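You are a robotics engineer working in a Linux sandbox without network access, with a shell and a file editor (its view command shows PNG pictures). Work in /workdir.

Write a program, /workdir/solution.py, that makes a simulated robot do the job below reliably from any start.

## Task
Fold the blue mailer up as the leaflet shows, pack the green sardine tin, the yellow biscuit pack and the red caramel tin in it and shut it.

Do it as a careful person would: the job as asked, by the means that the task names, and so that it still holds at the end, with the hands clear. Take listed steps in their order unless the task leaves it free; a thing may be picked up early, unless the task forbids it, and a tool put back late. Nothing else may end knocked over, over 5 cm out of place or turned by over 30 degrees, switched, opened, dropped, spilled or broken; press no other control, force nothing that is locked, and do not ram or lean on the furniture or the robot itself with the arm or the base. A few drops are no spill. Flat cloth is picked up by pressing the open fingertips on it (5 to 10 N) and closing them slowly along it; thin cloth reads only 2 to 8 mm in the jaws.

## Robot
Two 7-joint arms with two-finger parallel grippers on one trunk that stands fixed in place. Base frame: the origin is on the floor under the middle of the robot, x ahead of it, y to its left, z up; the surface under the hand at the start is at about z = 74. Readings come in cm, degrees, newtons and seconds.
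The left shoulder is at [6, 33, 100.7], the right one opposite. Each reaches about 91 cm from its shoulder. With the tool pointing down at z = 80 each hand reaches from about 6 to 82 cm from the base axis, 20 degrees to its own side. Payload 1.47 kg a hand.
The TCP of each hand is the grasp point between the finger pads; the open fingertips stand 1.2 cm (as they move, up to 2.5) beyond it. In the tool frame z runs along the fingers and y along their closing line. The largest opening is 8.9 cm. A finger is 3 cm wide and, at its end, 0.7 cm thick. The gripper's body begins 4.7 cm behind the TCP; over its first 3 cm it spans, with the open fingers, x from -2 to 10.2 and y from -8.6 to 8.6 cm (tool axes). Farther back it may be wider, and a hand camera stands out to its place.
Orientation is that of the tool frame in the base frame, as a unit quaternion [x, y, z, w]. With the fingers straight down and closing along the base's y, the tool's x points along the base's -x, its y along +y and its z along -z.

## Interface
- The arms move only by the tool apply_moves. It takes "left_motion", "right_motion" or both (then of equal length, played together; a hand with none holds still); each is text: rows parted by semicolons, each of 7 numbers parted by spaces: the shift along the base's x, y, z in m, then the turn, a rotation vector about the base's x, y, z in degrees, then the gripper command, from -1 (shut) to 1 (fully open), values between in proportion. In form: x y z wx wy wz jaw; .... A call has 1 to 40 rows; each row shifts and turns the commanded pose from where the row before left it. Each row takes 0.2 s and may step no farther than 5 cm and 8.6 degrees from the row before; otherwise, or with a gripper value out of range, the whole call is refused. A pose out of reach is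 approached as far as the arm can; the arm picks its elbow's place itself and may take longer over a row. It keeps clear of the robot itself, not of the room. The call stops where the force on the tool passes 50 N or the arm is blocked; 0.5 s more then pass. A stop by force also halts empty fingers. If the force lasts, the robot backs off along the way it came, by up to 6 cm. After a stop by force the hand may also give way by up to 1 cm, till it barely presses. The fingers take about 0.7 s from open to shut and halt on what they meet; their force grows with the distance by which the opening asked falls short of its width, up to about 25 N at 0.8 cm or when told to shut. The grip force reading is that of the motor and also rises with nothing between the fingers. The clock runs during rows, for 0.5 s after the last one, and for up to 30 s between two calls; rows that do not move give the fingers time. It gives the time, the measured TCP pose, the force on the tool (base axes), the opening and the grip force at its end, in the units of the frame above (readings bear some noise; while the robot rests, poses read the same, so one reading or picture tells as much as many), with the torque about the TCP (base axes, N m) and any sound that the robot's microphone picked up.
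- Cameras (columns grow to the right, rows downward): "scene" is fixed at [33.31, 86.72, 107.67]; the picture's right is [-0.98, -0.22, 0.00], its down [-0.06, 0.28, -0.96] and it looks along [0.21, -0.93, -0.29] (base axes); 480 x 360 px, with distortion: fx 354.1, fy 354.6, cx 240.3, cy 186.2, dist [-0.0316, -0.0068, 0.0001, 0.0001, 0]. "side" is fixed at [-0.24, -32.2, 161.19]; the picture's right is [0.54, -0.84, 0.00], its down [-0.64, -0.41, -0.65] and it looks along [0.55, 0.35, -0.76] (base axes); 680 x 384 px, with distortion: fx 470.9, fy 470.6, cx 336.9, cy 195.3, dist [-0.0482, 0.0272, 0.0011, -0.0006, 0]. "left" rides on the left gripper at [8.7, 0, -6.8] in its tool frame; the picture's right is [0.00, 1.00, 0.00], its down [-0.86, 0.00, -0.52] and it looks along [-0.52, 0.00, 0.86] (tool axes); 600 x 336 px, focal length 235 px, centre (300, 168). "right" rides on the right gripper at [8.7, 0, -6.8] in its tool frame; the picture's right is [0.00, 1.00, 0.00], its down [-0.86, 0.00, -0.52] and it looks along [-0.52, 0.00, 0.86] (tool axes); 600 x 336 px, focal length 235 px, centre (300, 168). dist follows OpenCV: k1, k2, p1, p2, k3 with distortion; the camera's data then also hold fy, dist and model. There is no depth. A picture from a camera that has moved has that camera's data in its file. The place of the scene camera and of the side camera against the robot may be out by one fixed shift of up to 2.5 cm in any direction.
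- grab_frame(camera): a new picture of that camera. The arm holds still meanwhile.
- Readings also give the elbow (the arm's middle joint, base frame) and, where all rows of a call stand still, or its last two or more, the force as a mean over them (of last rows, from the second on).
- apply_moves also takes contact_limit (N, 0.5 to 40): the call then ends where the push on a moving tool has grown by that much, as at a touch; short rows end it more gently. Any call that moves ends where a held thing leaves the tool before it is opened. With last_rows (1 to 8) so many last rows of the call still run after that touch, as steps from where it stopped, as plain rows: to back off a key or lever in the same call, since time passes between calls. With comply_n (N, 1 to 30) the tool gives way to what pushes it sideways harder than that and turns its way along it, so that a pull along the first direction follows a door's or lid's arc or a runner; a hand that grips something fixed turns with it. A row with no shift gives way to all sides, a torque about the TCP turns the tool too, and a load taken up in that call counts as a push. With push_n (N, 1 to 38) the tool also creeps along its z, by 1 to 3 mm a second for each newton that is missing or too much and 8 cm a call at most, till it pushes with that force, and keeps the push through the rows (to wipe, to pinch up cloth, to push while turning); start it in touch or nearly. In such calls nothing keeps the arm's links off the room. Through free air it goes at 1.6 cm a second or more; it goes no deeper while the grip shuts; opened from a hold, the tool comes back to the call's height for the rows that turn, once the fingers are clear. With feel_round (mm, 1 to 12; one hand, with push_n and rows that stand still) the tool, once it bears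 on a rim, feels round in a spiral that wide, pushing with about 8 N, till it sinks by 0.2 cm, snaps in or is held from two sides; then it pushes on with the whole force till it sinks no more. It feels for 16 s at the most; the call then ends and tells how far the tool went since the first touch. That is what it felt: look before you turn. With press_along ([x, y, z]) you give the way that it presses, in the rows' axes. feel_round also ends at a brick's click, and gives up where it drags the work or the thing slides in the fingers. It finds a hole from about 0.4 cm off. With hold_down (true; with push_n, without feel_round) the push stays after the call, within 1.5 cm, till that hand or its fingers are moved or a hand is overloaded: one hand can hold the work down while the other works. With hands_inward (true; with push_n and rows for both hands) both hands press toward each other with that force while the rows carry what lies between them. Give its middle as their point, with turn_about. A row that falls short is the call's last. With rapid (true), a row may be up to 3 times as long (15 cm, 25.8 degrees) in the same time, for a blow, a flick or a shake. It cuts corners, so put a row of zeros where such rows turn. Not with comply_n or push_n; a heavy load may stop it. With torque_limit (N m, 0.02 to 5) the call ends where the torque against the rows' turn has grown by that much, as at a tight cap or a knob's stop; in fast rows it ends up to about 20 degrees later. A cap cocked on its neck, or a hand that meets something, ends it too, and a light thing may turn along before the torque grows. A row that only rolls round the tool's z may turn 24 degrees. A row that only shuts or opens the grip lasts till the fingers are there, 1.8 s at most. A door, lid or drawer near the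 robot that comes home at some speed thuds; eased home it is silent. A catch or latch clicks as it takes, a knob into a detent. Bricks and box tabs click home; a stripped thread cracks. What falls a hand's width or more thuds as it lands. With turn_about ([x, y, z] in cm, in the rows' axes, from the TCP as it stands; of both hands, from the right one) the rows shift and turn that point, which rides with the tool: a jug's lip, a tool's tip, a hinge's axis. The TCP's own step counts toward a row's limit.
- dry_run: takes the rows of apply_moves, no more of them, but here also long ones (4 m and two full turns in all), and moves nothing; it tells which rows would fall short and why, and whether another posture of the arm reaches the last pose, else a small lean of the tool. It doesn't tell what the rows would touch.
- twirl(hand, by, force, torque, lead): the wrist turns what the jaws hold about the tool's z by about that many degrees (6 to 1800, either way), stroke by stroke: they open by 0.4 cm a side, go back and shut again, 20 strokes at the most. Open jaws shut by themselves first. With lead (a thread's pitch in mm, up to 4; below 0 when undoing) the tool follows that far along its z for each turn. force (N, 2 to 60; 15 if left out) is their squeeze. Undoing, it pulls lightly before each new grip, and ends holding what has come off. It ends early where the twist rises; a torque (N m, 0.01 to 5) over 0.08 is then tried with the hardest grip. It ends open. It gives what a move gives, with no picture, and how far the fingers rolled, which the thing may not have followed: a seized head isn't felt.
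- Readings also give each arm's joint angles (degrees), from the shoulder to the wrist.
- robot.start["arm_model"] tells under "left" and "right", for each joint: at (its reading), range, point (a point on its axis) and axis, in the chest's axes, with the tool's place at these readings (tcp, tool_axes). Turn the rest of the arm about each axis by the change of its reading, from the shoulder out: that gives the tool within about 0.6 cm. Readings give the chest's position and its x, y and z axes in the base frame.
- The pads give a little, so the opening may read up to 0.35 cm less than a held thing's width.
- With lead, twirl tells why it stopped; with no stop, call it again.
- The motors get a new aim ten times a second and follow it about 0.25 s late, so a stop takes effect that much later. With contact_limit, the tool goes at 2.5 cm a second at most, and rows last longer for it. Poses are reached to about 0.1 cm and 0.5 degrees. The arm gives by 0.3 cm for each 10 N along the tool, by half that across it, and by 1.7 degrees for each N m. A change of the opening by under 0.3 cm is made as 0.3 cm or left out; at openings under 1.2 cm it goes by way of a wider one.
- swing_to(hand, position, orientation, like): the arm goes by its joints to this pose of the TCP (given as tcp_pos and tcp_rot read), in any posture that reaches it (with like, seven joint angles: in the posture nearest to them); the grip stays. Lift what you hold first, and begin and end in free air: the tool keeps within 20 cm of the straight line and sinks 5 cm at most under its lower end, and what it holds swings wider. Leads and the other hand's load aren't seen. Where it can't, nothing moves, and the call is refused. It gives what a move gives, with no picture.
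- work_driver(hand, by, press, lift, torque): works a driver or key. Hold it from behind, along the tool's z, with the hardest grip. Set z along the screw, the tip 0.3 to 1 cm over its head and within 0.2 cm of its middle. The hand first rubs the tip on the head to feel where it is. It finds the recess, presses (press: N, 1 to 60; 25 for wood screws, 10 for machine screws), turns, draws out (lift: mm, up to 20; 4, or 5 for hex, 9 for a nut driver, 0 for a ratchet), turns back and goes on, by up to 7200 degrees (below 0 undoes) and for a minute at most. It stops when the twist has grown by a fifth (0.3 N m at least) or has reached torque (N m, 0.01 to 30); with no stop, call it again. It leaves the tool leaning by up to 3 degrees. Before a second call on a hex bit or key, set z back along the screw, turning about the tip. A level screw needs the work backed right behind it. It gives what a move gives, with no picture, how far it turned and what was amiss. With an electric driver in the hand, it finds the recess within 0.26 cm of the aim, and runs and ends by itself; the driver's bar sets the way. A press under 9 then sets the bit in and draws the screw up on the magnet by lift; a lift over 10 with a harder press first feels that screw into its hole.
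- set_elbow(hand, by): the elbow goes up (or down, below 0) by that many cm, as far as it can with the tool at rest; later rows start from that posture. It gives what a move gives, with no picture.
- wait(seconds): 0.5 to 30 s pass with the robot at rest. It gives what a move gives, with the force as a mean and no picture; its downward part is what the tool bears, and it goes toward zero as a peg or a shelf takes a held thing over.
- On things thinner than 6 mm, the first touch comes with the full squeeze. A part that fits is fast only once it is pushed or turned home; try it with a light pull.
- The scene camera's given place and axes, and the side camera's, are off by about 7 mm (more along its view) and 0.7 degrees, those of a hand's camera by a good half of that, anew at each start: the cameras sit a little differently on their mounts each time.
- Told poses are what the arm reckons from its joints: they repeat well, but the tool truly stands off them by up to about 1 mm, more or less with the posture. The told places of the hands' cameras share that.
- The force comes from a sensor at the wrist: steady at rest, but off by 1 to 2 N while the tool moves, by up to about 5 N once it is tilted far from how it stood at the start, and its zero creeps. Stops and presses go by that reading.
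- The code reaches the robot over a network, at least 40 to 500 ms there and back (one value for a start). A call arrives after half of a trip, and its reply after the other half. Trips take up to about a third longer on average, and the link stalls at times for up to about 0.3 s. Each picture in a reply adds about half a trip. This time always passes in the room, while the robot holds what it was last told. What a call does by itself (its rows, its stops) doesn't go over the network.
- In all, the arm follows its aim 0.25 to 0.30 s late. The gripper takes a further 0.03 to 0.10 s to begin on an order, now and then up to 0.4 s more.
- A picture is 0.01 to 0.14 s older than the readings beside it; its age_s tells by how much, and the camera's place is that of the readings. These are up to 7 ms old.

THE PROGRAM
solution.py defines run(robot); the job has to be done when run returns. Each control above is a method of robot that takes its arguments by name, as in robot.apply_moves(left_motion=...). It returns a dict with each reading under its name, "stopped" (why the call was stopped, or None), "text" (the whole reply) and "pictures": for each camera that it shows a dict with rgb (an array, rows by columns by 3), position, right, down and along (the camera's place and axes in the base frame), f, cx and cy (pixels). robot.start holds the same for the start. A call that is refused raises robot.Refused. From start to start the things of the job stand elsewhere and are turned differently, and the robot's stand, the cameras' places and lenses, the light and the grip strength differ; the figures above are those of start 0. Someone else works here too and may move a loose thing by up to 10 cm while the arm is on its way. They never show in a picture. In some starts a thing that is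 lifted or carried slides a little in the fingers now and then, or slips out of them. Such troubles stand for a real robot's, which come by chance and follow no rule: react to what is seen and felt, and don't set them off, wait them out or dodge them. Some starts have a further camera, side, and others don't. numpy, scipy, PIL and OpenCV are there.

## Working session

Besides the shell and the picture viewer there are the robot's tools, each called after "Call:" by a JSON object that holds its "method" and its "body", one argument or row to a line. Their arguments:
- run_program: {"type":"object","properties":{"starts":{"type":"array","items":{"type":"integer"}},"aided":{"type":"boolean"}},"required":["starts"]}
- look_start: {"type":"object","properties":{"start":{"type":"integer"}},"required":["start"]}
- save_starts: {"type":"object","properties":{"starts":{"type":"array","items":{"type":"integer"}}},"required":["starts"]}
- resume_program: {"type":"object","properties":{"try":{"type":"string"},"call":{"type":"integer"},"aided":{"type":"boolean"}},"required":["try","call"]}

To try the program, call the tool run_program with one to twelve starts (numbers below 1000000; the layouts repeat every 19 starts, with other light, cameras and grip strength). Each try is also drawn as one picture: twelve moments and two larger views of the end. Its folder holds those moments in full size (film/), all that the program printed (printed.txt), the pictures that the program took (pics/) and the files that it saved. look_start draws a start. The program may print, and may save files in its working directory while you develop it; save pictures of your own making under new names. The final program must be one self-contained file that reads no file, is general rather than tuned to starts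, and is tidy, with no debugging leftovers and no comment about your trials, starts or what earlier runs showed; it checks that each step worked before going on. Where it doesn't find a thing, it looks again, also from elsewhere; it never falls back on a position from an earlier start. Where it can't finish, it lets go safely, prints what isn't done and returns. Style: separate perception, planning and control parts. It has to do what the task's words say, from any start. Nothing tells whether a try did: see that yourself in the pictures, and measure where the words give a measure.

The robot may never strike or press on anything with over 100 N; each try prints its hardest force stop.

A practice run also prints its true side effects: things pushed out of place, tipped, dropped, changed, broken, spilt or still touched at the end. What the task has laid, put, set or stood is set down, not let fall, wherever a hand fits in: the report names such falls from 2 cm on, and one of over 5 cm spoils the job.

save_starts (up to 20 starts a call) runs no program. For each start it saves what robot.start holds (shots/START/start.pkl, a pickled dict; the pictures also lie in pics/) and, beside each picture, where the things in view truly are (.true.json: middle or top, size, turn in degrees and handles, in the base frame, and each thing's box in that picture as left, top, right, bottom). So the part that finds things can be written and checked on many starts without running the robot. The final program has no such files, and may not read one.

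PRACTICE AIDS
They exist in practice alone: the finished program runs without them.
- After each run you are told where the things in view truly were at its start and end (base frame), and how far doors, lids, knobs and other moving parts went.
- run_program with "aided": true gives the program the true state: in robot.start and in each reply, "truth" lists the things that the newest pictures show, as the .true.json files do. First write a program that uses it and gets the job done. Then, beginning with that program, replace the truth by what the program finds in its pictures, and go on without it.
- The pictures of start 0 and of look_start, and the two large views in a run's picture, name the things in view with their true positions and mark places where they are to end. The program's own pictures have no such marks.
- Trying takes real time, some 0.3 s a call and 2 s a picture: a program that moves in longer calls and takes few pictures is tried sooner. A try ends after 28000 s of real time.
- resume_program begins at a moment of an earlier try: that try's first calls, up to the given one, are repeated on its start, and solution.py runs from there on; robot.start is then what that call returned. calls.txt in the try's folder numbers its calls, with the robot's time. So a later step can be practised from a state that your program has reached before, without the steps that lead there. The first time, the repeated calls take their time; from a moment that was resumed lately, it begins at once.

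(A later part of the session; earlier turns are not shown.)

```bash
cd /workdir; cat src/3_planning.py
```

```text
# ======================================================================================================================
# Planning: the arms' reach, and where the mailer should stand
# ======================================================================================================================

def between(start, end, part):
    """The pose part of the way along the straight move from one pose to another."""
    turn = rot(part * rot_vector(end.rotation @ start.rotation.T))
    return Pose(start.position + part * (end.position - start.position), turn @ start.rotation, end.width)


def steps_between(start, end, length, turn):
    """In how many steps of at most this length and turn the move is made."""
    return int(np.ceil(max(1, np.linalg.norm(end.position - start.position) / length - 1e-6,
                           np.linalg.norm(rot_vector(end.rotation @ start.rotation.T)) / turn - 1e-6)))


def filled_in(poses, length=8, turn=25):
    path = poses[:1]
    for start, end in zip(poses, poses[1:]):
        count = steps_between(start, end, length, turn)
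        path += [between(start, end, k / count) for k in range(1, count)] + [end]
    return path


class ArmModel:
    """The kinematics of one arm, from the joint axes that the robot tells. Joint angles are in radians."""

    def __init__(self, start, side):
        model, chest = start['arm_model'][side], vec(*start['chest position'])
        self.zero, self.limits = np.radians(model['at']), np.radians(model['range'])
        self.points, self.tcp = vec(*model['point']) + chest, vec(*model['tcp']) + chest
        self.axes = np.array([unit(axis) for axis in model['axis']])
        self.tool = Rotation.from_matrix(vec(*model['tool_axes']).T).as_matrix()
        self.crosses = np.array([np.cross(np.eye(3), axis) for axis in self.axes])
        self.shoulder = self.points[0]

    def forward(self, joints):
        """The TCP's position and rotation, and each joint's point and axis."""
        by = (joints - self.zero)[:, None, None]
        turns = np.eye(3) + np.sin(by) * self.crosses + (1 - np.cos(by)) * self.crosses @ self.crosses
        R, shift, points, axes = np.eye(3), np.zeros(3), np.empty((7, 3)), np.empty((7, 3))
        for i in range(7):
            points[i], axes[i] = R @ self.points[i] + shift, R @ self.axes[i]
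            R = R @ turns[i]
            shift = points[i] - R @ self.points[i]
        return R @ self.tcp + shift, R @ self.tool, points, axes

    def solve(self, joints, pose, swivel):
        """Joint angles near the given ones that reach the pose with the elbow so swivelled, and the miss that is left."""
        for _ in range(12):
            position, rotation, points, axes = self.forward(joints)
            miss = np.r_[pose.position - position, 20 * np.radians(rot_vector(pose.rotation @ rotation.T))]
            if np.linalg.norm(miss) < 0.1:
                break
            J = np.c_[np.c_[np.cross(axes, position - points), 20 * axes], 2 * np.eye(7)[2]]
            joints = joints + np.linalg.solve(J @ J.T + 2 * np.eye(7), J @ np.r_[miss, 2 * (swivel - joints[2])])
        return joints, np.linalg.norm(miss)

    def margin(self, joints, poses):
        """The least room, in degrees, that the joints keep to their ends.

        A stretched arm, a whirling wrist and a wrist near the other shoulder count as a lack of room, too.
        """
        least, swivel = 180.0, joints[2]
        for pose in filled_in(poses):
            before = joints
            joints, miss = self.solve(joints, pose, swivel)
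            room = np.degrees(np.minimum(joints - self.limits[:, 0], self.limits[:, 1] - joints)).min()
            stretch, whirl = np.degrees(joints[3]) - 30, 60 - np.degrees(abs(joints - before)[4])
            apart = np.linalg.norm(self.forward(joints)[2][5] - self.shoulder * (1, -1, 1)) - 21.5
            least = min(least, room, stretch / 1.5, whirl, 3 * apart, 180 if miss < 0.3 else -miss)
            if least < -15:
                break
        return least

    def first_joints(self, pose, swivel):
        """The joint angles for a pose, found by way of the plain posture with the fingers down."""
        bearing = azimuth_of(pose.position - 25 * pose.rotation[:, 2] - self.shoulder)
        joints = np.radians([bearing * self.axes[0, 2] - 0.7 * swivel, 10, swivel, 100, 0, 70, 0])
        position, rotation = self.forward(joints)[:2]
        axis = np.cross(rotation[:, 2], pose.rotation[:, 2]) + 1e-9
        tilt = unit(axis) * np.degrees(np.arctan2(np.linalg.norm(axis), rotation[:, 2] @ pose.rotation[:, 2]))
        for part in (0.33, 0.67, 1):
            on_the_way = Pose(position + part * (pose.position - position), rot(part * tilt) @ rotation, 0)
            joints = self.solve(joints, on_the_way, np.radians(swivel))[0]
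        _, rotation, _, axes = self.forward(joints)
        joints[6] = np.radians(wrap(np.degrees(joints[6]) + rot_vector(pose.rotation @ rotation.T) @ axes[6]))
        return self.solve(joints, pose, np.radians(swivel))[0]

    def posture(self, poses):
        """The joint angles to begin a path in, the elbow as upright as the path allows, and their margin."""
        best = None
        for swivel in (0, 25, -25, 45, 65):
            joints = self.first_joints(poses[0], swivel * self.axes[0, 2])
            margin = self.margin(joints, poses) - abs(swivel) / 12
            if best is None or margin > best[1]:
                best = joints, margin
            if margin > 18:
                break
        return best


def parking(side, mailer):
    """The base pose in which an idle hand waits, well to its side of the mailer and looking at it."""
    y = np.clip(mailer['y'] - SIDES[side] * 42, -45, 62)
    return fingers_at((38, y, mailer['z'] + 26), downward(-90 * SIDES[side]), OPEN)


def table_lookouts(side, height):
    """Base poses from which a hand overlooks its half of the table."""
    return [fingers_at((x, SIDES[side] * y, height + 27), downward(SIDES[side] * camera), OPEN)
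            for x, y, camera in ((37, -26, 165), (48, -36, 100), (48, -18, 0), (35, -8, 200), (45, -45, 150))]


def survey_poses(model, mailer):
    """Base poses that show the flat blank from three sides and heights, which reveals how the camera is mounted."""
    way = (place_of(mailer) + 5 * heading(mailer['yaw'] + 90) - model.shoulder) * (1, 1, 0)
    spot = (model.shoulder + unit(way) * np.clip(np.linalg.norm(way), 40, 57)) * (1, 1, 0) + mailer['z'] * UP
    poses = []
    for turn, height in ((-90, 25), (-150, 14), (90, 21)):
        camera = azimuth_of(way) + turn
        x, y, z = spot + (0.6 * height - 3.3) * heading(camera) + height * UP
        poses.append(fingers_at((max(x, 32), y, z), downward(camera), OPEN))
    return poses


def sketch(*parts):
    """A few poses that stand for a whole path."""
    return [pose for part in parts for pose in part[:-1:4] + part[-1:]]


def gated(*parts):
    return [at_gate(parts[0][0])] + sketch(*parts)


def from_above(pose):
    return [shifted(pose, 12 * UP), pose]


# A stage is a part of the job for which the mailer stays in one place: the x, y and yaw that suit the arms best, and
# the paths that the hands take there, and how far the mailer has to stay from the goods.
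Stage = namedtuple('Stage', 'station paths aloof', defaults=[0])
HOLD, WALL_HOLD = gated(front_hold()), gated(wall_hold())
EARS, RAISE = gated(*ear_fold(-1, 152), *ear_fold(1, 152)), gated(pry_outline(PRY_SIDE), *side_raise())
ROLL, WING = gated(*side_roll()), gated(*wing_fold(180))
SHOVEL = gated([lid_shovel(0, 22)], [lid_shovel(angle) for angle in range(0, 147, 7)], [lid_shovel(80, 24)])
FLAT_STAGE = Stage((43, 28, -79), [
    ('left', SHOVEL), ('right', sketch(pry_outline(PRY_FRONT), *front_fold(143))),
    ('left', from_above(floor_press('front'))), ('left', gated(pry_outline(PRY_BACK))), ('left', HOLD),
    ('right', gated([floor_press('back')])), ('right', gated([floor_press('side')]))])
RIGHT_STAGE = Stage((43, 31, -104), [('left', HOLD), ('right', RAISE), ('right', EARS)])
LEFT_STAGE = Stage((44, 30, -99), [('right', HOLD), ('left', RAISE), ('left', EARS)])
LOCK_STAGE = Stage((44, 30, -101), [('right', HOLD), ('right', ROLL), ('left', ROLL), ('right', WALL_HOLD),
                                    ('left', gated([ear_press(72, 6), ear_press(90)]))])
PACK_STAGE = Stage((47, 19, -95), [('right', gated([over_box(0, -2, 12), over_box(-5, 0, 1)])), ('right', HOLD)], 13)
LID_STAGE = Stage((47, 19, -95), [('right', gated(*tuck_fold(116))), ('left', WING), ('right', WING), ('left', HOLD),
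                                  ('right', HOLD), ('left', gated(*lid_shut())), ('right', gated([lid_lookout()])),
                                  ('right', gated(wall_press()))])


def way_between(start, end):
    """The mailer's states, a short step apart, on the straight way to another place."""
    by = vec(end['x'] - start['x'], end['y'] - start['y'], wrap(end['yaw'] - start['yaw']))
    parts = np.linspace(0, 1, 2 + int(max(np.linalg.norm(by[:2]) / 1.5, abs(by[2]) / 4)))
    return [{**start, **{key: start[key] + part * change for key, change in zip(PLACE, by)}} for part in parts]


def in_loops(poses, turn):
    """Adds small loops to the path of fingers that drag the blank, since it follows a turn only while it slides.

    It lags a little even then, so the fingers turn somewhat farther.
    """
    poses = filled_in(poses, 0.6, 0.9)
    loops = np.ceil(len(poses) / 12)
    return [Pose(position + 1.5 * (heading(135) - heading(135 + 360 * loops * part)), rot_z(0.15 * turn * part) @ R, width)
            for (position, R, width), part in zip(poses, np.linspace(0, 1, len(poses)))]


class Site:
    """The free part of the table: from its front edge to the strip where the leaflet stands, round the loose goods."""

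    def __init__(self, models, mailer, goods, edge):
        self.models, rim = models, MAILER.rim(mailer)
        self.near = rim[MAILER.owners == 0, 0].min() if edge is None else edge
        self.far = max(rim[:, 0].max() + 0.5, 0 if edge is None else edge + 53)
        row = vec(*(place_of(state)[:2] for state in goods.values()))
        along = np.linalg.svd(row - row.mean(0))[2][0]
        self.board = Block(*row.mean(0), azimuth_of(along), 30, 15, 0, mailer['z'] + BOARD_HEIGHT)
        self.goods = goods

    def levels(self, state):
        """The heights at which a loose good in this place may stand: that of the board, of the table or of either."""
        beyond = self.board.distance(place_of(state))
        return [self.board.top] * bool(beyond < 1.5) + [self.board.top - BOARD_HEIGHT] * bool(beyond > -1.5)

    def footprints(self, but=None):
        return [footprint(good, state) for good, state in self.goods.items() if good is not but]

    def is_free(self, points, room):
        blocks = self.footprints() + [self.board]
        return points[:, 0].max() <= self.far - 0.8 * room and not any(
            ((block.distance(points) < room) & (points[:, 2] < block.top + 0.7)).any() for block in blocks)

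    def way(self, mailer, station):
        """A free way for the mailer: turning as it goes, else after it; None if there is neither."""
        shifted_only = {**station, 'yaw': mailer['yaw']}
        ways = way_between(mailer, station), way_between(mailer, shifted_only) + way_between(shifted_only, station)[1:]
        return next((way for way in ways if all(self.is_free(MAILER.rim(state), 0) for state in way[2:])), None)

    def allows(self, stage, mailer, station):
        """Whether the mailer can be slid to this station, and the hands have room for the stage's work there."""
        rim = MAILER.rim(station)
        if rim[MAILER.owners == 0, 0].min() < self.near - 0.5 or not self.is_free(rim, 0 if station is mailer else 1):
            return False
        if any(np.linalg.norm((rim - place_of(state))[:, :2], axis=1).min() < stage.aloof for state in self.goods.values()):
            return False
        hands = [hand_corners(Frame(station, side).to_base(pose)) for side, path in stage.paths for pose in path]
        return self.is_free(np.concatenate(hands), 1) and self.way(mailer, station) is not None

    def margin(self, stage, station, floor):
        """The least margin of the stage's paths; it gives up once that is under `floor`."""
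        least = np.inf
        for side, path in stage.paths:
            least = min(least, self.models[side].posture([Frame(station, side).to_base(pose) for pose in path])[1])
            if least < floor:
                break
        return least

    def station(self, stage, mailer, lenience=0):
        """Where the mailer should stand for a stage: where it is, if that is near enough; None if nowhere will do."""
        offsets = sorted(product(range(-12, 13, 2), range(-12, 22, 3), range(-24, 25, 6)),
                         key=lambda by: np.linalg.norm(vec(*by) * (1, 0.8, 0.5)))
        stations = ({**mailer, **dict(zip(PLACE, vec(*by) + stage.station))} for by in offsets)
        best, best_margin = None, -3
        for station in islice((station for station in stations if self.allows(stage, mailer, station)), 60):
            margin = self.margin(stage, station, best_margin)
            if margin > best_margin:
                best, best_margin = station, margin
            if margin >= 11:
                break
        near = best is None or len(way_between(mailer, best)) <= 3 + lenience // 2
        enough = max(-3, min(8, best_margin - 4) - 1.5 * lenience)
        if near and self.allows(stage, mailer, mailer) and self.margin(stage, mailer, enough) > enough:
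            return mailer
        return best


# ======================================================================================================================
# Planning: packing. The right hand does it.
# ======================================================================================================================

# The open hand fits only into the middle of the box, so the first two goods are set down there and pushed aside. In the
# end all have to lie within the room that the wings and the tuck flap leave as they come down inside the walls.
TRAY = Block(0, 0, 0, 19.8, 13, 0, None)
ROOM = Block(0, 0.35, 0, 17.4, 12.5, 0, None)
LANDINGS = {SARDINES: 2.0, BISCUITS: -1.8, CARAMELS: -0.3}
ASIDE = {SARDINES: 6.85, BISCUITS: -7.15}
GRIP_HEIGHT = 0.7
FINGER_AT_GOODS = 1.35


def grasp(good, state, camera, height, slack):
    """The base pose of the jaws across a good, their tips this high above its foot."""
    return fingers_at(place_of(state) + height * UP, downward(camera), good.width + slack)


def way_in(width, x):
    """How a good is carried: low to the side of the box, up, and over the wall."""
    return [over_box(*point, width) for point in ((24, -5, 5), (22, -4, 10.5), (x, -2.5, 10.5))]


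class Pickup:
    """Plans how a loose good is taken up from among the other goods and the mailer."""

    def __init__(self, good, site, mailer):
        self.good, self.site, self.mailer, self.rim = good, site, mailer, MAILER.rim(mailer)
        self.neighbours = site.footprints(but=good)
        self.onward = [Frame(mailer, 'right').to_base(pose) for pose in way_in(good.width, 0)]

    def body_room(self, poses):
        """How far the gripper's body and its camera stay from the mailer on a path with the fingers down."""
        bodies = (Block(*(position + 4.6 * R[:, 0])[:2], azimuth_of(R[:, 0]), 13.6, width + 8.4, 0, None)
                  for position, R, width in filled_in(poses, 4, 15))
        return min(body.distance(self.rim).min() for body in bodies)

    def room(self, state, camera):
        """How far the hand stays from all else when it takes the good up with the camera at this azimuth."""
        pose = grasp(self.good, state, camera, GRIP_HEIGHT, 2)
        jaws = Block(state['x'], state['y'], camera, 3, pose.width + 2 * FINGER_AT_GOODS, 0, None)
        beside = [jaws.distance(block.outline()).min() for block in self.neighbours]
        return min(beside + [self.body_room([pose, self.onward[0]]) - 1])

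    def cameras(self, state):
        return range(0, 360, 20) if is_round(self.good) else (state['yaw'], state['yaw'] + 180)

    def ease(self, poses):
        return min(15, self.site.models['right'].posture(poses)[1])

    def camera(self):
        """The camera's azimuth that leaves the hand most room and the arm most at ease; None if the good is hemmed in."""
        state = self.site.goods[self.good]
        rooms = {camera: self.room(state, camera) for camera in self.cameras(state)}

        def merit(camera):
            ease = self.ease(from_above(grasp(self.good, state, camera, GRIP_HEIGHT, 2)) + self.onward)
            return 4 * min(2.5, rooms[camera]) + ease - abs(wrap(camera - self.mailer['yaw'] - 270)) / 60

        return max((camera for camera, room in rooms.items() if room > 0.2), key=merit, default=None)

    def free_spot(self):
        """The nearest state on its level to which the good can be drawn and then taken up from, or None."""
        state, site = self.site.goods[self.good], self.site
        on_board = state['z'] > self.mailer['z'] + BOARD_HEIGHT / 2
        walls = Block(*(self.mailer[key] for key in PLACE), 22, 13.6, 0, None)
        blocks, outline = self.neighbours + [walls] + [site.board] * (not on_board), footprint(self.good, state).outline()
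        least = [min(0.3, block.distance(outline).min() - 0.2) for block in blocks]
        azimuths = range(0, 360, 15)
        for reach in range(1, 18):
            azimuths = [azimuth for azimuth in azimuths if all(
                block.distance(outline + reach * heading(azimuth)[:2]).min() > gap for block, gap in zip(blocks, least))]
            for azimuth in azimuths:
                x, y, _ = spot = place_of(state) + reach * heading(azimuth)
                borne = site.board.distance(spot) < -1.5 if on_board else site.near + 4 < x < site.far - 4
                moved = {**state, 'x': x, 'y': y}
                if borne and any(self.room(moved, camera) > 1 for camera in self.cameras(moved)):
                    return moved
        return None

    def drawing(self, spot):
        """Base poses of shut fingers over the good and over that spot; None if they don't get there."""
        ends = [place_of(state) + (GOOD_HEIGHT + 1.5) * UP for state in (self.site.goods[self.good], spot)]
        paths = [[fingers_at(end, downward(camera)) for end in ends] for camera in range(0, 360, 30)]
        return max((path for path in paths if self.body_room(path) > 0), default=None,
                   key=lambda path: 4 * min(2.5, self.body_room(path)) + self.ease(from_above(path[0]) + path[1:]))


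def landing(good, packed):
    """The X and Y at which a good is set down, with room round it and the fingers. `packed` holds footprints."""
    body = Block(0, 0, 90, good.length, good.width, good.rounding, None).outline()
    points = np.r_[body, mirrored([(good.width / 2 + FINGER_AT_GOODS, y) for y in (-1.5, 0, 1.5)])]

    def merit(spot):
        room = min([0.6, -TRAY.distance(points + spot).max()] + [other.distance(points + spot).min() for other in packed])
        return room - 0.03 * np.linalg.norm(vec(*spot) - (LANDINGS[good], ROOM.y))

    return max(product(np.arange(-2.2, 2.25, 0.1), np.arange(-3, 3.1, 0.2)), key=merit)


def overhang(block):
    """By how much a packed good has to be shifted to be clear of the wings and the tuck flap."""
    outline, half = block.outline() - (ROOM.x, ROOM.y), vec(ROOM.length, ROOM.width) / 2
    return np.r_[np.maximum(-half - outline.min(0), 0) + np.minimum(half - outline.max(0), 0), 0]


def side_push(block, x):
    """Shut fingers go down beside a packed good and push it outward till its middle is at this X."""
    side, half = np.sign(x), block.width / 2 / cos(wrap(block.yaw - 90, 180))
    start, end = block.x - side * (half + FINGER_AT_GOODS + 0.3), x - side * (block.width / 2 + FINGER_AT_GOODS)
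    return [over_box(at, block.y, z) for at, z in ((start, 3.8), (start, 1.0), (end, 1.0))]


def top_spot(block):
    """Shut fingers over a packed good, as near its middle as the hand gets."""
    return over_box(np.clip(block.x, -5.4, 5.4), np.clip(block.y, -4.5, 4), block.top + 1.5)
```

```bash
cd /workdir; cat src/4_control.py
```

```text
# ======================================================================================================================
# Control
# ======================================================================================================================

class Trouble(Exception):
    """A step did not go as it should."""


class Refusal(Trouble):
    """The robot refused a call, and nothing moved."""


class Rig:
    """The robot, its latest readings, and what is known of the mailer."""

    def __init__(self, robot):
        self.robot, self.readings = robot, robot.start
        self.mailer = dict(FLAT, z=TABLE_HEIGHT, yaw=0.0)
        self.hands = {side: Hand(self, side) for side in SIDES}
        self.clicks = 0

    def call(self, control, **arguments):
        try:
            self.readings = getattr(self.robot, control)(**arguments)
        except self.robot.Refused as refusal:
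            raise Refusal(f'the robot refused {control}: {refusal}') from None
        self.clicks += self.readings['text'].count('click')
        return self.readings

    def wait(self, seconds):
        self.call('wait', seconds=seconds)

    def view(self, camera):
        picture = self.robot.grab_frame(camera=camera)['pictures'][camera]
        return View(picture, self.hands[camera].mount) if camera in self.hands else View(picture)


class Hand:
    """One arm with its gripper. Poses and forces are in its frame of the mailer unless they are called base."""

    def __init__(self, rig, side):
        self.rig, self.side = rig, side
        self.model = ArmModel(rig.robot.start, side)
        self.mount = np.zeros(6)
        self.base_aim = self.base_pose
        self.wall_grip = None

    def reading(self, name):
        return self.rig.readings[f'{self.side}_{name}']

    @property
    def frame(self):
        return Frame(self.rig.mailer, self.side)

    @property
    def base_pose(self):
        rotation = Rotation.from_quat(self.reading('tcp_rot')).as_matrix()
        return Pose(vec(*self.reading('tcp_pos')), rotation, self.reading('grip_width'))

    @property
    def pose(self):
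        return self.frame.to_local(self.base_pose)

    @property
    def aim(self):
        return self.frame.to_local(self.base_aim)

    @property
    def force(self):
        return vec(*self.reading('force')) @ self.frame.axes

    @property
    def joints(self):
        return np.radians(self.reading('joint angles'))

    def resync(self):
        self.base_aim = self.base_pose._replace(width=self.base_aim.width)

    def rows(self, base_poses, step, hold):
        """For each row of a move through these poses, the pose that it ends in."""
        rows, start = [], self.base_aim
        for end in base_poses:
            count = steps_between(start, end, step, 8)
            rows += [between(start, end, k / count) for k in range(1, count)] + [end]
            start = end
        return rows + [start] * hold

    def play(self, rows, options):
        """Sends rows to the robot. Gives why it stopped, if it did, and how many rows it played."""
        lines = []
        for start, end in zip([self.base_aim] + rows, rows):
            turn = rot_vector(end.rotation @ start.rotation.T)
            jaw = np.clip(2 * end.width / OPEN - 1, -1, 1)
            lines.append(' '.join(f'{value:.6f}' for value in (*(end.position - start.position) / 100, *turn, jaw)))
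        reply = self.rig.call('apply_moves', **{f'{self.side}_motion': ';'.join(lines)}, **options)
        stop_row = re.search(r'in row (\d+)', reply['stopped'] or '')
        played = int(stop_row[1]) if stop_row else len(rows)
        self.base_aim = rows[played - 1]
        shortfall = max(map(float, re.findall(r'short by (\d+\.?\d*)', reply['text'])), default=0)
        if reply['stopped'] or shortfall:
            self.resync()
        if shortfall > 1:
            raise Trouble(f'the {self.side} arm cannot reach')
        return reply['stopped'], played

    def follow(self, base_poses, step=3.0, hold=0, **options):
        """Moves through base poses in straight lines. Tells whether a contact limit ended the move."""
        rows = self.rows(base_poses, step, hold)
        while rows:
            stopped, played = self.play(rows[:40], options)
            if not stopped:
                rows = rows[played:]
            elif 'as much as was asked' in stopped:
                return True
            elif 'left the tool' not in stopped:
                raise Trouble(f'the {self.side} arm was stopped: {stopped}')
            else:
                rows = self.rows(rows[played:] or rows[-1:], 1.1 * step, 0)
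        return False

    def move(self, *poses, **options):
        return self.follow([self.frame.to_base(pose) for pose in poses], **options)

    def shift(self, by, width=None, **options):
        return self.move(shifted(self.aim, by, width), **options)

    def grip(self, width):
        self.shift(np.zeros(3), width, hold=2)

    def holds(self, good):
        return -0.33 < self.pose.width - good.width < 0.5

    def is_at(self, pose, within):
        return np.linalg.norm((tips_of(self.pose) - tips_of(pose))[:2]) < within

    def rise(self, height=13, **options):
        self.shift(max(0, height - tips_of(self.aim)[2]) * UP, **options)

    def swing(self, *base_poses):
        """Goes by the joints to the first pose, in a posture that suits the others too. The grip stays."""
        first, joints = base_poses[0], self.model.posture(list(base_poses))[0]
        reply = self.rig.call('swing_to', hand=self.side, position=first.position.tolist(), like=np.degrees(joints).tolist(),
                              orientation=Rotation.from_matrix(first.rotation).as_quat().tolist())
        self.base_aim = first._replace(width=self.base_aim.width)
        if reply['stopped']:
            self.resync()
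            raise Trouble(f'the {self.side} arm was stopped: {reply["stopped"]}')

    def views_from(self, base_poses):
        """Pictures from one pose after the other, leaving out those that the arm doesn't get to."""
        for pose in base_poses:
            with suppress(Refusal):
                if self.model.posture([pose])[1] > 3:
                    self.swing(pose)
                    yield self.rig.view(self.side)

    def begin(self, path, then=()):
        """Swings to the first pose of a path and moves through the rest, in a posture that suits what follows."""
        self.swing(*map(self.frame.to_base, path + sketch(list(then))))
        self.move(shifted(path[0], 0, path[1].width), *path[1:], step=4)

    def enter(self, path, then=()):
        """Takes up a path by way of the gate."""
        self.begin([at_gate(path[0])] + path, then)

    def leave(self):
        """Goes up clear of the walls and back to the gate."""
        self.rise()
        self.move(at_gate(self.aim), step=4)

    def park(self):
        self.swing(parking(self.side, self.rig.mailer))

    def take_wall(self, path):
        """Goes down over a wall and shuts the jaws on it. Tells whether they have it."""
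        over, low, *shut = path
        self.move(over)
        if self.move(shifted(low, 3.5 * UP), low, contact_limit=10):
            return False
        self.move(*shut, step=1.5, hold=2)
        self.wall_grip = shut[-1]
        return self.pose.width > 0.1

    def let_go(self):
        self.wall_grip = None
        self.grip(4)
        self.leave()

    def touch(self, depth, force=3.0):
        """Goes down slowly till it meets something. Tells whether it did."""
        return self.shift(-depth * UP, step=0.3, contact_limit=force)

    def push_along(self, base_poses, force, **options):
        """Moves through level base poses while it pushes down with this force."""
        self.follow(base_poses, push_n=force, press_along=[0, 0, -1], **options)
        sag = vec(*self.reading('force')) * (0.06, 0.06, 0.03)
        self.base_aim = self.base_aim._replace(position=self.base_pose.position - sag)

    def bear(self, force, slide=np.zeros(3)):
        """Pushes down with this force, and keeps the push till the hand is moved again."""
        self.push_along([self.frame.to_base(shifted(self.aim, slide))], force, step=0.2, hold=3, hold_down=True)

    def pin(self, force, braced=np.zeros(3)):
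        """Presses what lies under the fingers on the table. The arm's own give is taken out, but for a bracing force."""
        if not self.touch(2.5, 4):
            raise Trouble(f'there is nothing under the {self.side} fingers')
        self.bear(force, 0.02 * force * unit((self.model.shoulder - self.base_aim.position) @ self.frame.axes * (1, 1, 0)))
        self.bear(force, 0.065 * (self.force - braced) * (1, 1, 0))

    def carried_along(self, way, lift):
        """The base poses that keep the hand where it is on the mailer while that goes a way."""
        return [Frame(state, self.side).to_base(shifted(self.aim, lift * UP)) for state in way]

    def slide(self, way):
        """Takes the mailer along a way of states in the jaws."""
        self.follow(self.carried_along(way, 0.15) + self.carried_along(way[-1:], 0), step=1.6)
        self.rig.mailer = way[-1]

    def drag(self, way):
        """Takes the blank along a way of states under the fingertips."""
        poses = in_loops(self.carried_along(way, 0), wrap(way[-1]['yaw'] - way[0]['yaw']))
        self.push_along(poses[:1] * 3 + poses, 20, step=1.5)
        self.rig.mailer = way[-1]

    def draw(self, base_shift):
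        """Goes down on what lies under the fingers and draws it along by its top."""
        self.touch(3.2)
        self.push_along([self.base_aim] * 2 + [shifted(self.base_aim, base_shift + 0.4 * unit(base_shift))], 5, step=0.5)

    def pry(self, pry):
        """Bends a flat panel up by its free edge, keeping the push on that edge steady. Ends beside the edge."""
        hover, normal = pry_pose(pry, 0, -0.7, 0.8), heading(pry.normal)
        self.move(hover, step=1.5)
        zero, depth, met = self.force, pry.push / 11, False
        table = 0.8 + (self.pose.position - hover.position)[2] if self.touch(1.3) else 0.05
        for angle in pry.angles:
            self.move(pry_pose(pry, angle, depth, table + 0.03 * pry.push * min(1, angle / 6)), step=0.3)
            outward = pry_turn(pry, angle) @ normal
            push = (self.force - zero) @ outward
            if met and push < 0.25 * pry.push:
                break
            met = met or push > 0.4 * pry.push
            if met and angle:
                depth += np.clip((pry.push - push) / 11, -0.3, 0.3)
        self.shift((depth + 0.8) * outward + 0.7 * normal)

    def press_home(self):
        """Pushes down in small steps, giving way sideways, till both tabs click or the push is as hard as it may be."""
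        both = self.rig.clicks + 2
        for depth in (0.6,) + 15 * (0.3,):
            self.shift(0.05 * self.force * (1, 1, 0) - depth * UP, step=0.3, hold=1)
            if self.rig.clicks >= both or self.force[2] > 43:
                break

    def back_off(self):
        """Frees the hand from whatever it was at and parks it."""
        self.wall_grip = None
        if self.reading('finger_force') > 5 and self.pose.width > 0.1:
            self.grip(min(OPEN, self.pose.width + 2))
        if tips_of(self.pose)[2] < 20:
            self.shift(-8 * self.aim.rotation[:, 2], step=1.5)
        self.rise(24, step=1.5)
        self.park()
```

```bash
cd /workdir; sed -n 1,330p src/5_job.py
```

```text
# ======================================================================================================================
# The job
# ======================================================================================================================

STANDING = 58


def attempts(aim, count=3):
    """Counts the tries at something; the caller breaks off once it has worked."""
    yield from range(count)
    raise Trouble(f'could not {aim}')


class Job:
    def __init__(self, robot):
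        self.rig = Rig(robot)
        self.left, self.right = self.rig.hands['left'], self.rig.hands['right']
        self.site = None
        self.packed = {}
        self.carried = None

    def other(self, hand):
        return self.left if hand is self.right else self.right

    # ---- Looking ----

    def accept(self, views, expected):
        """Takes over what the views show of the mailer, if they show it well. `expected` names creases in doubt."""
        fit = track_mailer(views, {**self.rig.mailer, **expected}, list(expected))
        if fit.share > 0.5 and fit.support > 22:
            self.rig.mailer = fit.state
            return True
        return False

    def look(self, hand, expected=None):
        """Finds from beside the mailer how it stands and is folded."""
        views = []
        for view in hand.views_from([hand.frame.to_base(pose) for pose in lookouts()]):
            views.append(view)
            if self.accept(views, expected or {}):
                return
        raise Trouble('the mailer cannot be made out')

    def glance(self, hand, expected):
        """Looks from where the hand is, and from beside the mailer only if that doesn't do."""
        if not self.accept([self.rig.view(hand.side)], expected):
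            hand.rise()
            self.look(hand, expected)

    def shows_rather(self, hand, change):
        """Whether the hand's picture shows the mailer with these creases changed rather than as it was."""
        views, before = [self.rig.view(hand.side)], self.rig.mailer
        return agreement(MAILER, {**before, **change}, views) > agreement(MAILER, before, views)

    def angle(self, crease):
        return self.rig.mailer[crease]

    def is_locked(self, side):
        return self.angle(f'{side} wall top') > 55

    def height(self, panel):
        """How high a panel reaches above the table."""
        return MAILER.rim(self.rig.mailer)[MAILER.owners == MAILER.names.index(panel), 2].max() - self.rig.mailer['z']

    def table_views(self, hand):
        return hand.views_from(table_lookouts(hand.side, self.rig.mailer['z']))

    def search_mailer(self, views, sweep=180):
        """Finds the mailer roughly: in these views, else from over the table."""
        further = ([view] for hand in (self.left, self.right) for view in self.table_views(hand))
        for some in chain([views], further):
            state = find_mailer(some, self.rig.mailer, sweep)
            if state:
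                self.rig.mailer = state
                return
        raise Trouble('the mailer cannot be found')

    def find_loose(self, good, view, expected=None):
        """Finds a loose good in a view. Before the work begins it stands on the board."""
        table = self.rig.mailer['z']
        state = find_good(good, view, [table + BOARD_HEIGHT, table] if self.site else [table + BOARD_HEIGHT], expected)
        if state and self.site and state['z'] not in self.site.levels(state):
            state = find_good(good, view, self.site.levels(state), state)
        return state

    def goods_in(self, view, goods):
        """The states of those of these goods that a view shows whole."""
        states = {good: self.find_loose(good, view) for good in goods}
        return {good: state for good, state in states.items()
                if state and view.shows(view.project(good.shape.rim(state))).all()}

    def search_goods(self, goods, first=()):
        """Looks from these base poses and then over the table till it has found the goods. Gives their states."""
        found = {}
        for view in chain(self.right.views_from(first), self.table_views(self.right)):
            found.update(self.goods_in(view, set(goods) - set(found)))
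            if len(found) == len(goods):
                return found
        raise Trouble(' and '.join(f'the {good.name}' for good in goods if good not in found) + ' cannot be found')

    def calibrate(self, hand):
        """Finds the flat blank exactly, and with it how the hand's camera is mounted. Gives the views that it took."""
        rig = self.rig
        for _ in attempts('make out the blank'):
            views = list(hand.views_from(survey_poses(hand.model, rig.mailer)))
            hand.park()
            views.append(rig.view(hand.side))
            fit = refine(MAILER, climb(MAILER, rig.mailer, views)[1], views, dict(x=2, y=2, yaw=5), calibrate=True)
            if fit.share > 0.7:
                rig.mailer, hand.mount = fit.state, fit.mount
                return views
            self.search_mailer(views[-1:] + [rig.view('scene')])

    def survey(self):
        rig = self.rig
        self.search_mailer([View(picture) for picture in rig.robot.start['pictures'].values()])
        self.right.park()
        views = self.calibrate(self.left) + self.calibrate(self.right)
        models = {side: hand.model for side, hand in rig.hands.items()}
        self.site = Site(models, rig.mailer, self.search_goods(GOODS), find_table_edge(views, rig.mailer))

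    # ---- Holding and moving the mailer ----

    def way_to(self, stage, lenience=0):
        """The way to the stage's station; empty if the mailer stands there."""
        station = self.site.station(stage, self.rig.mailer, lenience)
        if station is None:
            raise Trouble('there is no place where the arms reach the mailer')
        return [] if station is self.rig.mailer else self.site.way(self.rig.mailer, station)

    def make_way(self, hand, way):
        """Parks a hand clear of the whole way that the mailer is about to go."""
        hand.swing(parking(hand.side, min(way, key=lambda state: SIDES[hand.side] * state['y'])))

    def bring_blank(self):
        """Slides the flat blank under the left fingertips to where it is folded."""
        for attempt in attempts('slide the blank into place', 6):
            self.look(self.left)
            way = self.way_to(FLAT_STAGE, attempt)
            if not way:
                break
            self.make_way(self.right, way)
            spot = floor_press('drag')
            self.left.begin(from_above(spot), [self.left.frame.to_local(Frame(way[-1], 'left').to_base(spot))])
            self.left.touch(2.5, 4)
            self.left.drag(way)
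            self.left.rise()

    def hold(self, hand, stage, path=None):
        """Takes the mailer by a wall, the front one unless a path is given, and holds it down at the stage's station."""
        other = self.other(hand)
        if other.wall_grip:
            other.let_go()
        for _ in attempts('take hold of the mailer', 4):
            way, grip = self.way_to(stage), path or front_hold(self.angle('front'))
            if hand.wall_grip and not way:
                break
            if not hand.wall_grip:
                hand.enter(grip[:1], grip)
            if hand.wall_grip or hand.take_wall(grip):
                if way:
                    self.make_way(other, way)
                    hand.slide(way)
                hand.bear(10)
                self.look(other)
                if hand.is_at(hand.wall_grip, 1.5):
                    break
            hand.let_go()
            self.look(hand, {'front': min(90, self.angle('front'))})

    # ---- Folding ----

    def pry_up(self, hand, pry, expected, panel, height, then=()):
        """Pries a panel till it rests this high above the table."""
        for _ in attempts(f'lift the {panel} off the table', 5):
            if self.height(panel) > height:
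                break
            if tips_of(hand.aim)[2] > 12:
                hand.enter(pry_outline(pry)[:1], pry_outline(pry) + list(then))
            hand.pry(pry)
            self.glance(hand, expected)

    def pin_blank(self):
        spot = floor_press('front')
        for _ in attempts('pin the blank down'):
            self.bring_blank()
            self.left.begin(from_above(spot))
            self.left.pin(28, braced=6 * Y)
            self.look(self.right)
            if self.left.is_at(spot, 2):
                break
            self.left.rise()

    def fold_front_wall(self):
        if self.angle('front') > STANDING:
            return
        self.pin_blank()
        right = self.right
        for attempt in attempts('fold the front wall up'):
            entry, arc, out = front_fold(143 + 3 * attempt)
            self.pry_up(right, PRY_FRONT, {'front': 12}, 'front', 1.1, entry + arc)
            if tips_of(right.aim)[2] > 12:
                right.enter(pry_outline(PRY_FRONT)[:1], entry + arc)
                right.move(shifted(pry_outline(PRY_FRONT)[0], -7 * UP))
            right.move(*entry)
            right.move(*arc, step=1)
            self.rig.wait(15)
            right.move(*out)
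            right.leave()
            self.look(right, {'front': 84})
            if self.angle('front') > STANDING:
                break
        self.left.leave()

    def fold_back_wall(self):
        left, right = self.left, self.right
        for _ in attempts('fold the back wall up', 4):
            if self.angle('back') > STANDING:
                break
            right.enter(from_above(floor_press('back')))
            right.pin(20)
            self.look(left)
            if right.is_at(floor_press('back'), 3):
                self.pry_up(left, PRY_BACK, {'back': 9}, 'left wing', 1.9)
                left.leave()
                left.enter([lid_shovel(0, 22)], [lid_shovel(angle) for angle in range(0, 147, 7)])
                left.move(lid_shovel(0), step=1.5)
                left.move(*map(lid_shovel, [*range(6, 85, 6), *range(78, 29, -6)]), step=2)
                right.rise()
                right.begin(from_above(floor_press('side')))
                right.pin(25)
                left.move(*map(lid_shovel, np.linspace(30, 146, 19)), step=2)
                self.rig.wait(15)
                left.move(*map(lid_shovel, np.linspace(146, 80, 11)), step=2)
                left.move(lid_shovel(80, 24))
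                left.move(at_gate(left.aim))
                self.look(left, {'back': 73})
            right.leave()

    def fold_ears(self, hand):
        ears = {-1: f'{hand.side} front ear', 1: f'{hand.side} back ear'}
        for attempt in attempts(f'fold the {hand.side} ears in'):
            for end in (end for end, ear in ears.items() if self.angle(ear) < 65):
                entry, arc, out = ear_fold(end, 152 + 4 * attempt)
                if tips_of(hand.aim)[2] > 12:
                    hand.enter(entry, arc)
                else:
                    hand.move(*entry)
                hand.move(*arc, step=1.2)
                self.rig.wait(3)
                hand.move(*out, step=1.5)
            if tips_of(hand.aim)[2] < 12:
                hand.move(fingers_at((20, 0, 6), EAR_ATTITUDE), at_gate(hand.aim))
            self.look(hand, dict.fromkeys(ears.values(), 86))
            if min(map(self.angle, ears.values())) > 65:
                break

    def raise_side(self, hand):
        outer, inner = f'{hand.side} outer wall', f'{hand.side} inner wall'
        entry, lift, out = side_raise()
        for _ in attempts(f'raise the {hand.side} side', 4):
            if self.height(inner) > 6.5:
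                break
            self.pry_up(hand, PRY_SIDE, {inner: 18}, inner, 1.5, entry + lift)
            if tips_of(hand.aim)[2] > 12:
                hand.enter(entry[:1], entry + lift)
            hand.move(*entry)
            hand.move(*lift, step=1)
            hand.move(*out)
            self.look(hand, {outer: 27, inner: 20})

    def prepare_side(self, hand, stage):
        """Folds one side's ears in and raises its wall part way, while the other hand holds the front wall."""
        self.hold(self.other(hand), stage)
        self.fold_ears(hand)
        self.raise_side(hand)

    def prepare_right_side(self):
        self.prepare_side(self.right, RIGHT_STAGE)

    def prepare_left_side(self):
        self.prepare_side(self.left, LEFT_STAGE)

    def lock_side(self, hand):
        """Rolls a raised side over the ears and presses its tabs into the floor."""
        walls = [f'{hand.side} {part}' for part in ('outer wall', 'wall top', 'inner wall')]
        entry, roll = side_roll()
        for _ in attempts(f'roll the {hand.side} side over the ears'):
            hand.enter(entry, roll)
            hand.move(*roll[:9], step=1.3)
            hand.move(*roll[9:], step=0.6)
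            if self.shows_rather(hand, dict(zip(walls, (90, 30, 135)))):
                break
            hand.let_go()
            self.look(hand, {wall: self.angle(wall) for wall in walls[::2]})
            self.raise_side(hand)
        clicks = self.rig.clicks
        for _ in attempts(f'lock the {hand.side} wall', 6):
            if not hand.move(round_wall(3.2, 1.6), round_wall(1.4, 1.6), step=0.5, contact_limit=22):
                hand.grip(0.8)
                hand.press_home()
            if self.rig.clicks == clicks:
                hand.move(round_wall(3.6, hand.pose.width + 0.5), step=0.6)
            if self.rig.clicks > clicks:
                break
            hand.move(round_wall(4.4, 1.2), round_wall(4.8, 0.8), step=0.2, hold=2)
        self.rig.mailer.update(zip(walls, (90, 79, 101)), front=89, back=89)
        self.rig.mailer.update({f'{hand.side} {end} ear': 90 for end in ('front', 'back')})
        hand.move(round_wall(max(1.5, tips_of(hand.pose)[2]), 4), hold=1)

    def lock_right_side(self):
        """The left hand holds the mailer by the back ear meanwhile, which sets the back wall upright."""
        left, right = self.left, self.right
        if self.is_locked('right'):
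            return
        self.hold(right, LOCK_STAGE)
        back = self.angle('back')
        left.enter([ear_press(back, 7), ear_press(back, 1.2)])
        left.touch(2.5)
        left.move(*(ear_press(angle, -0.25) for angle in np.linspace(back, 90, 7)), step=0.4)
        left.bear(15)
        right.let_go()
        self.look(right, {'back': 87, 'front': 86})
        self.lock_side(right)
        right.leave()
        left.leave()

    def lock_left_side(self):
        if not self.is_locked('left'):
            self.hold(self.right, LOCK_STAGE, wall_hold())
```

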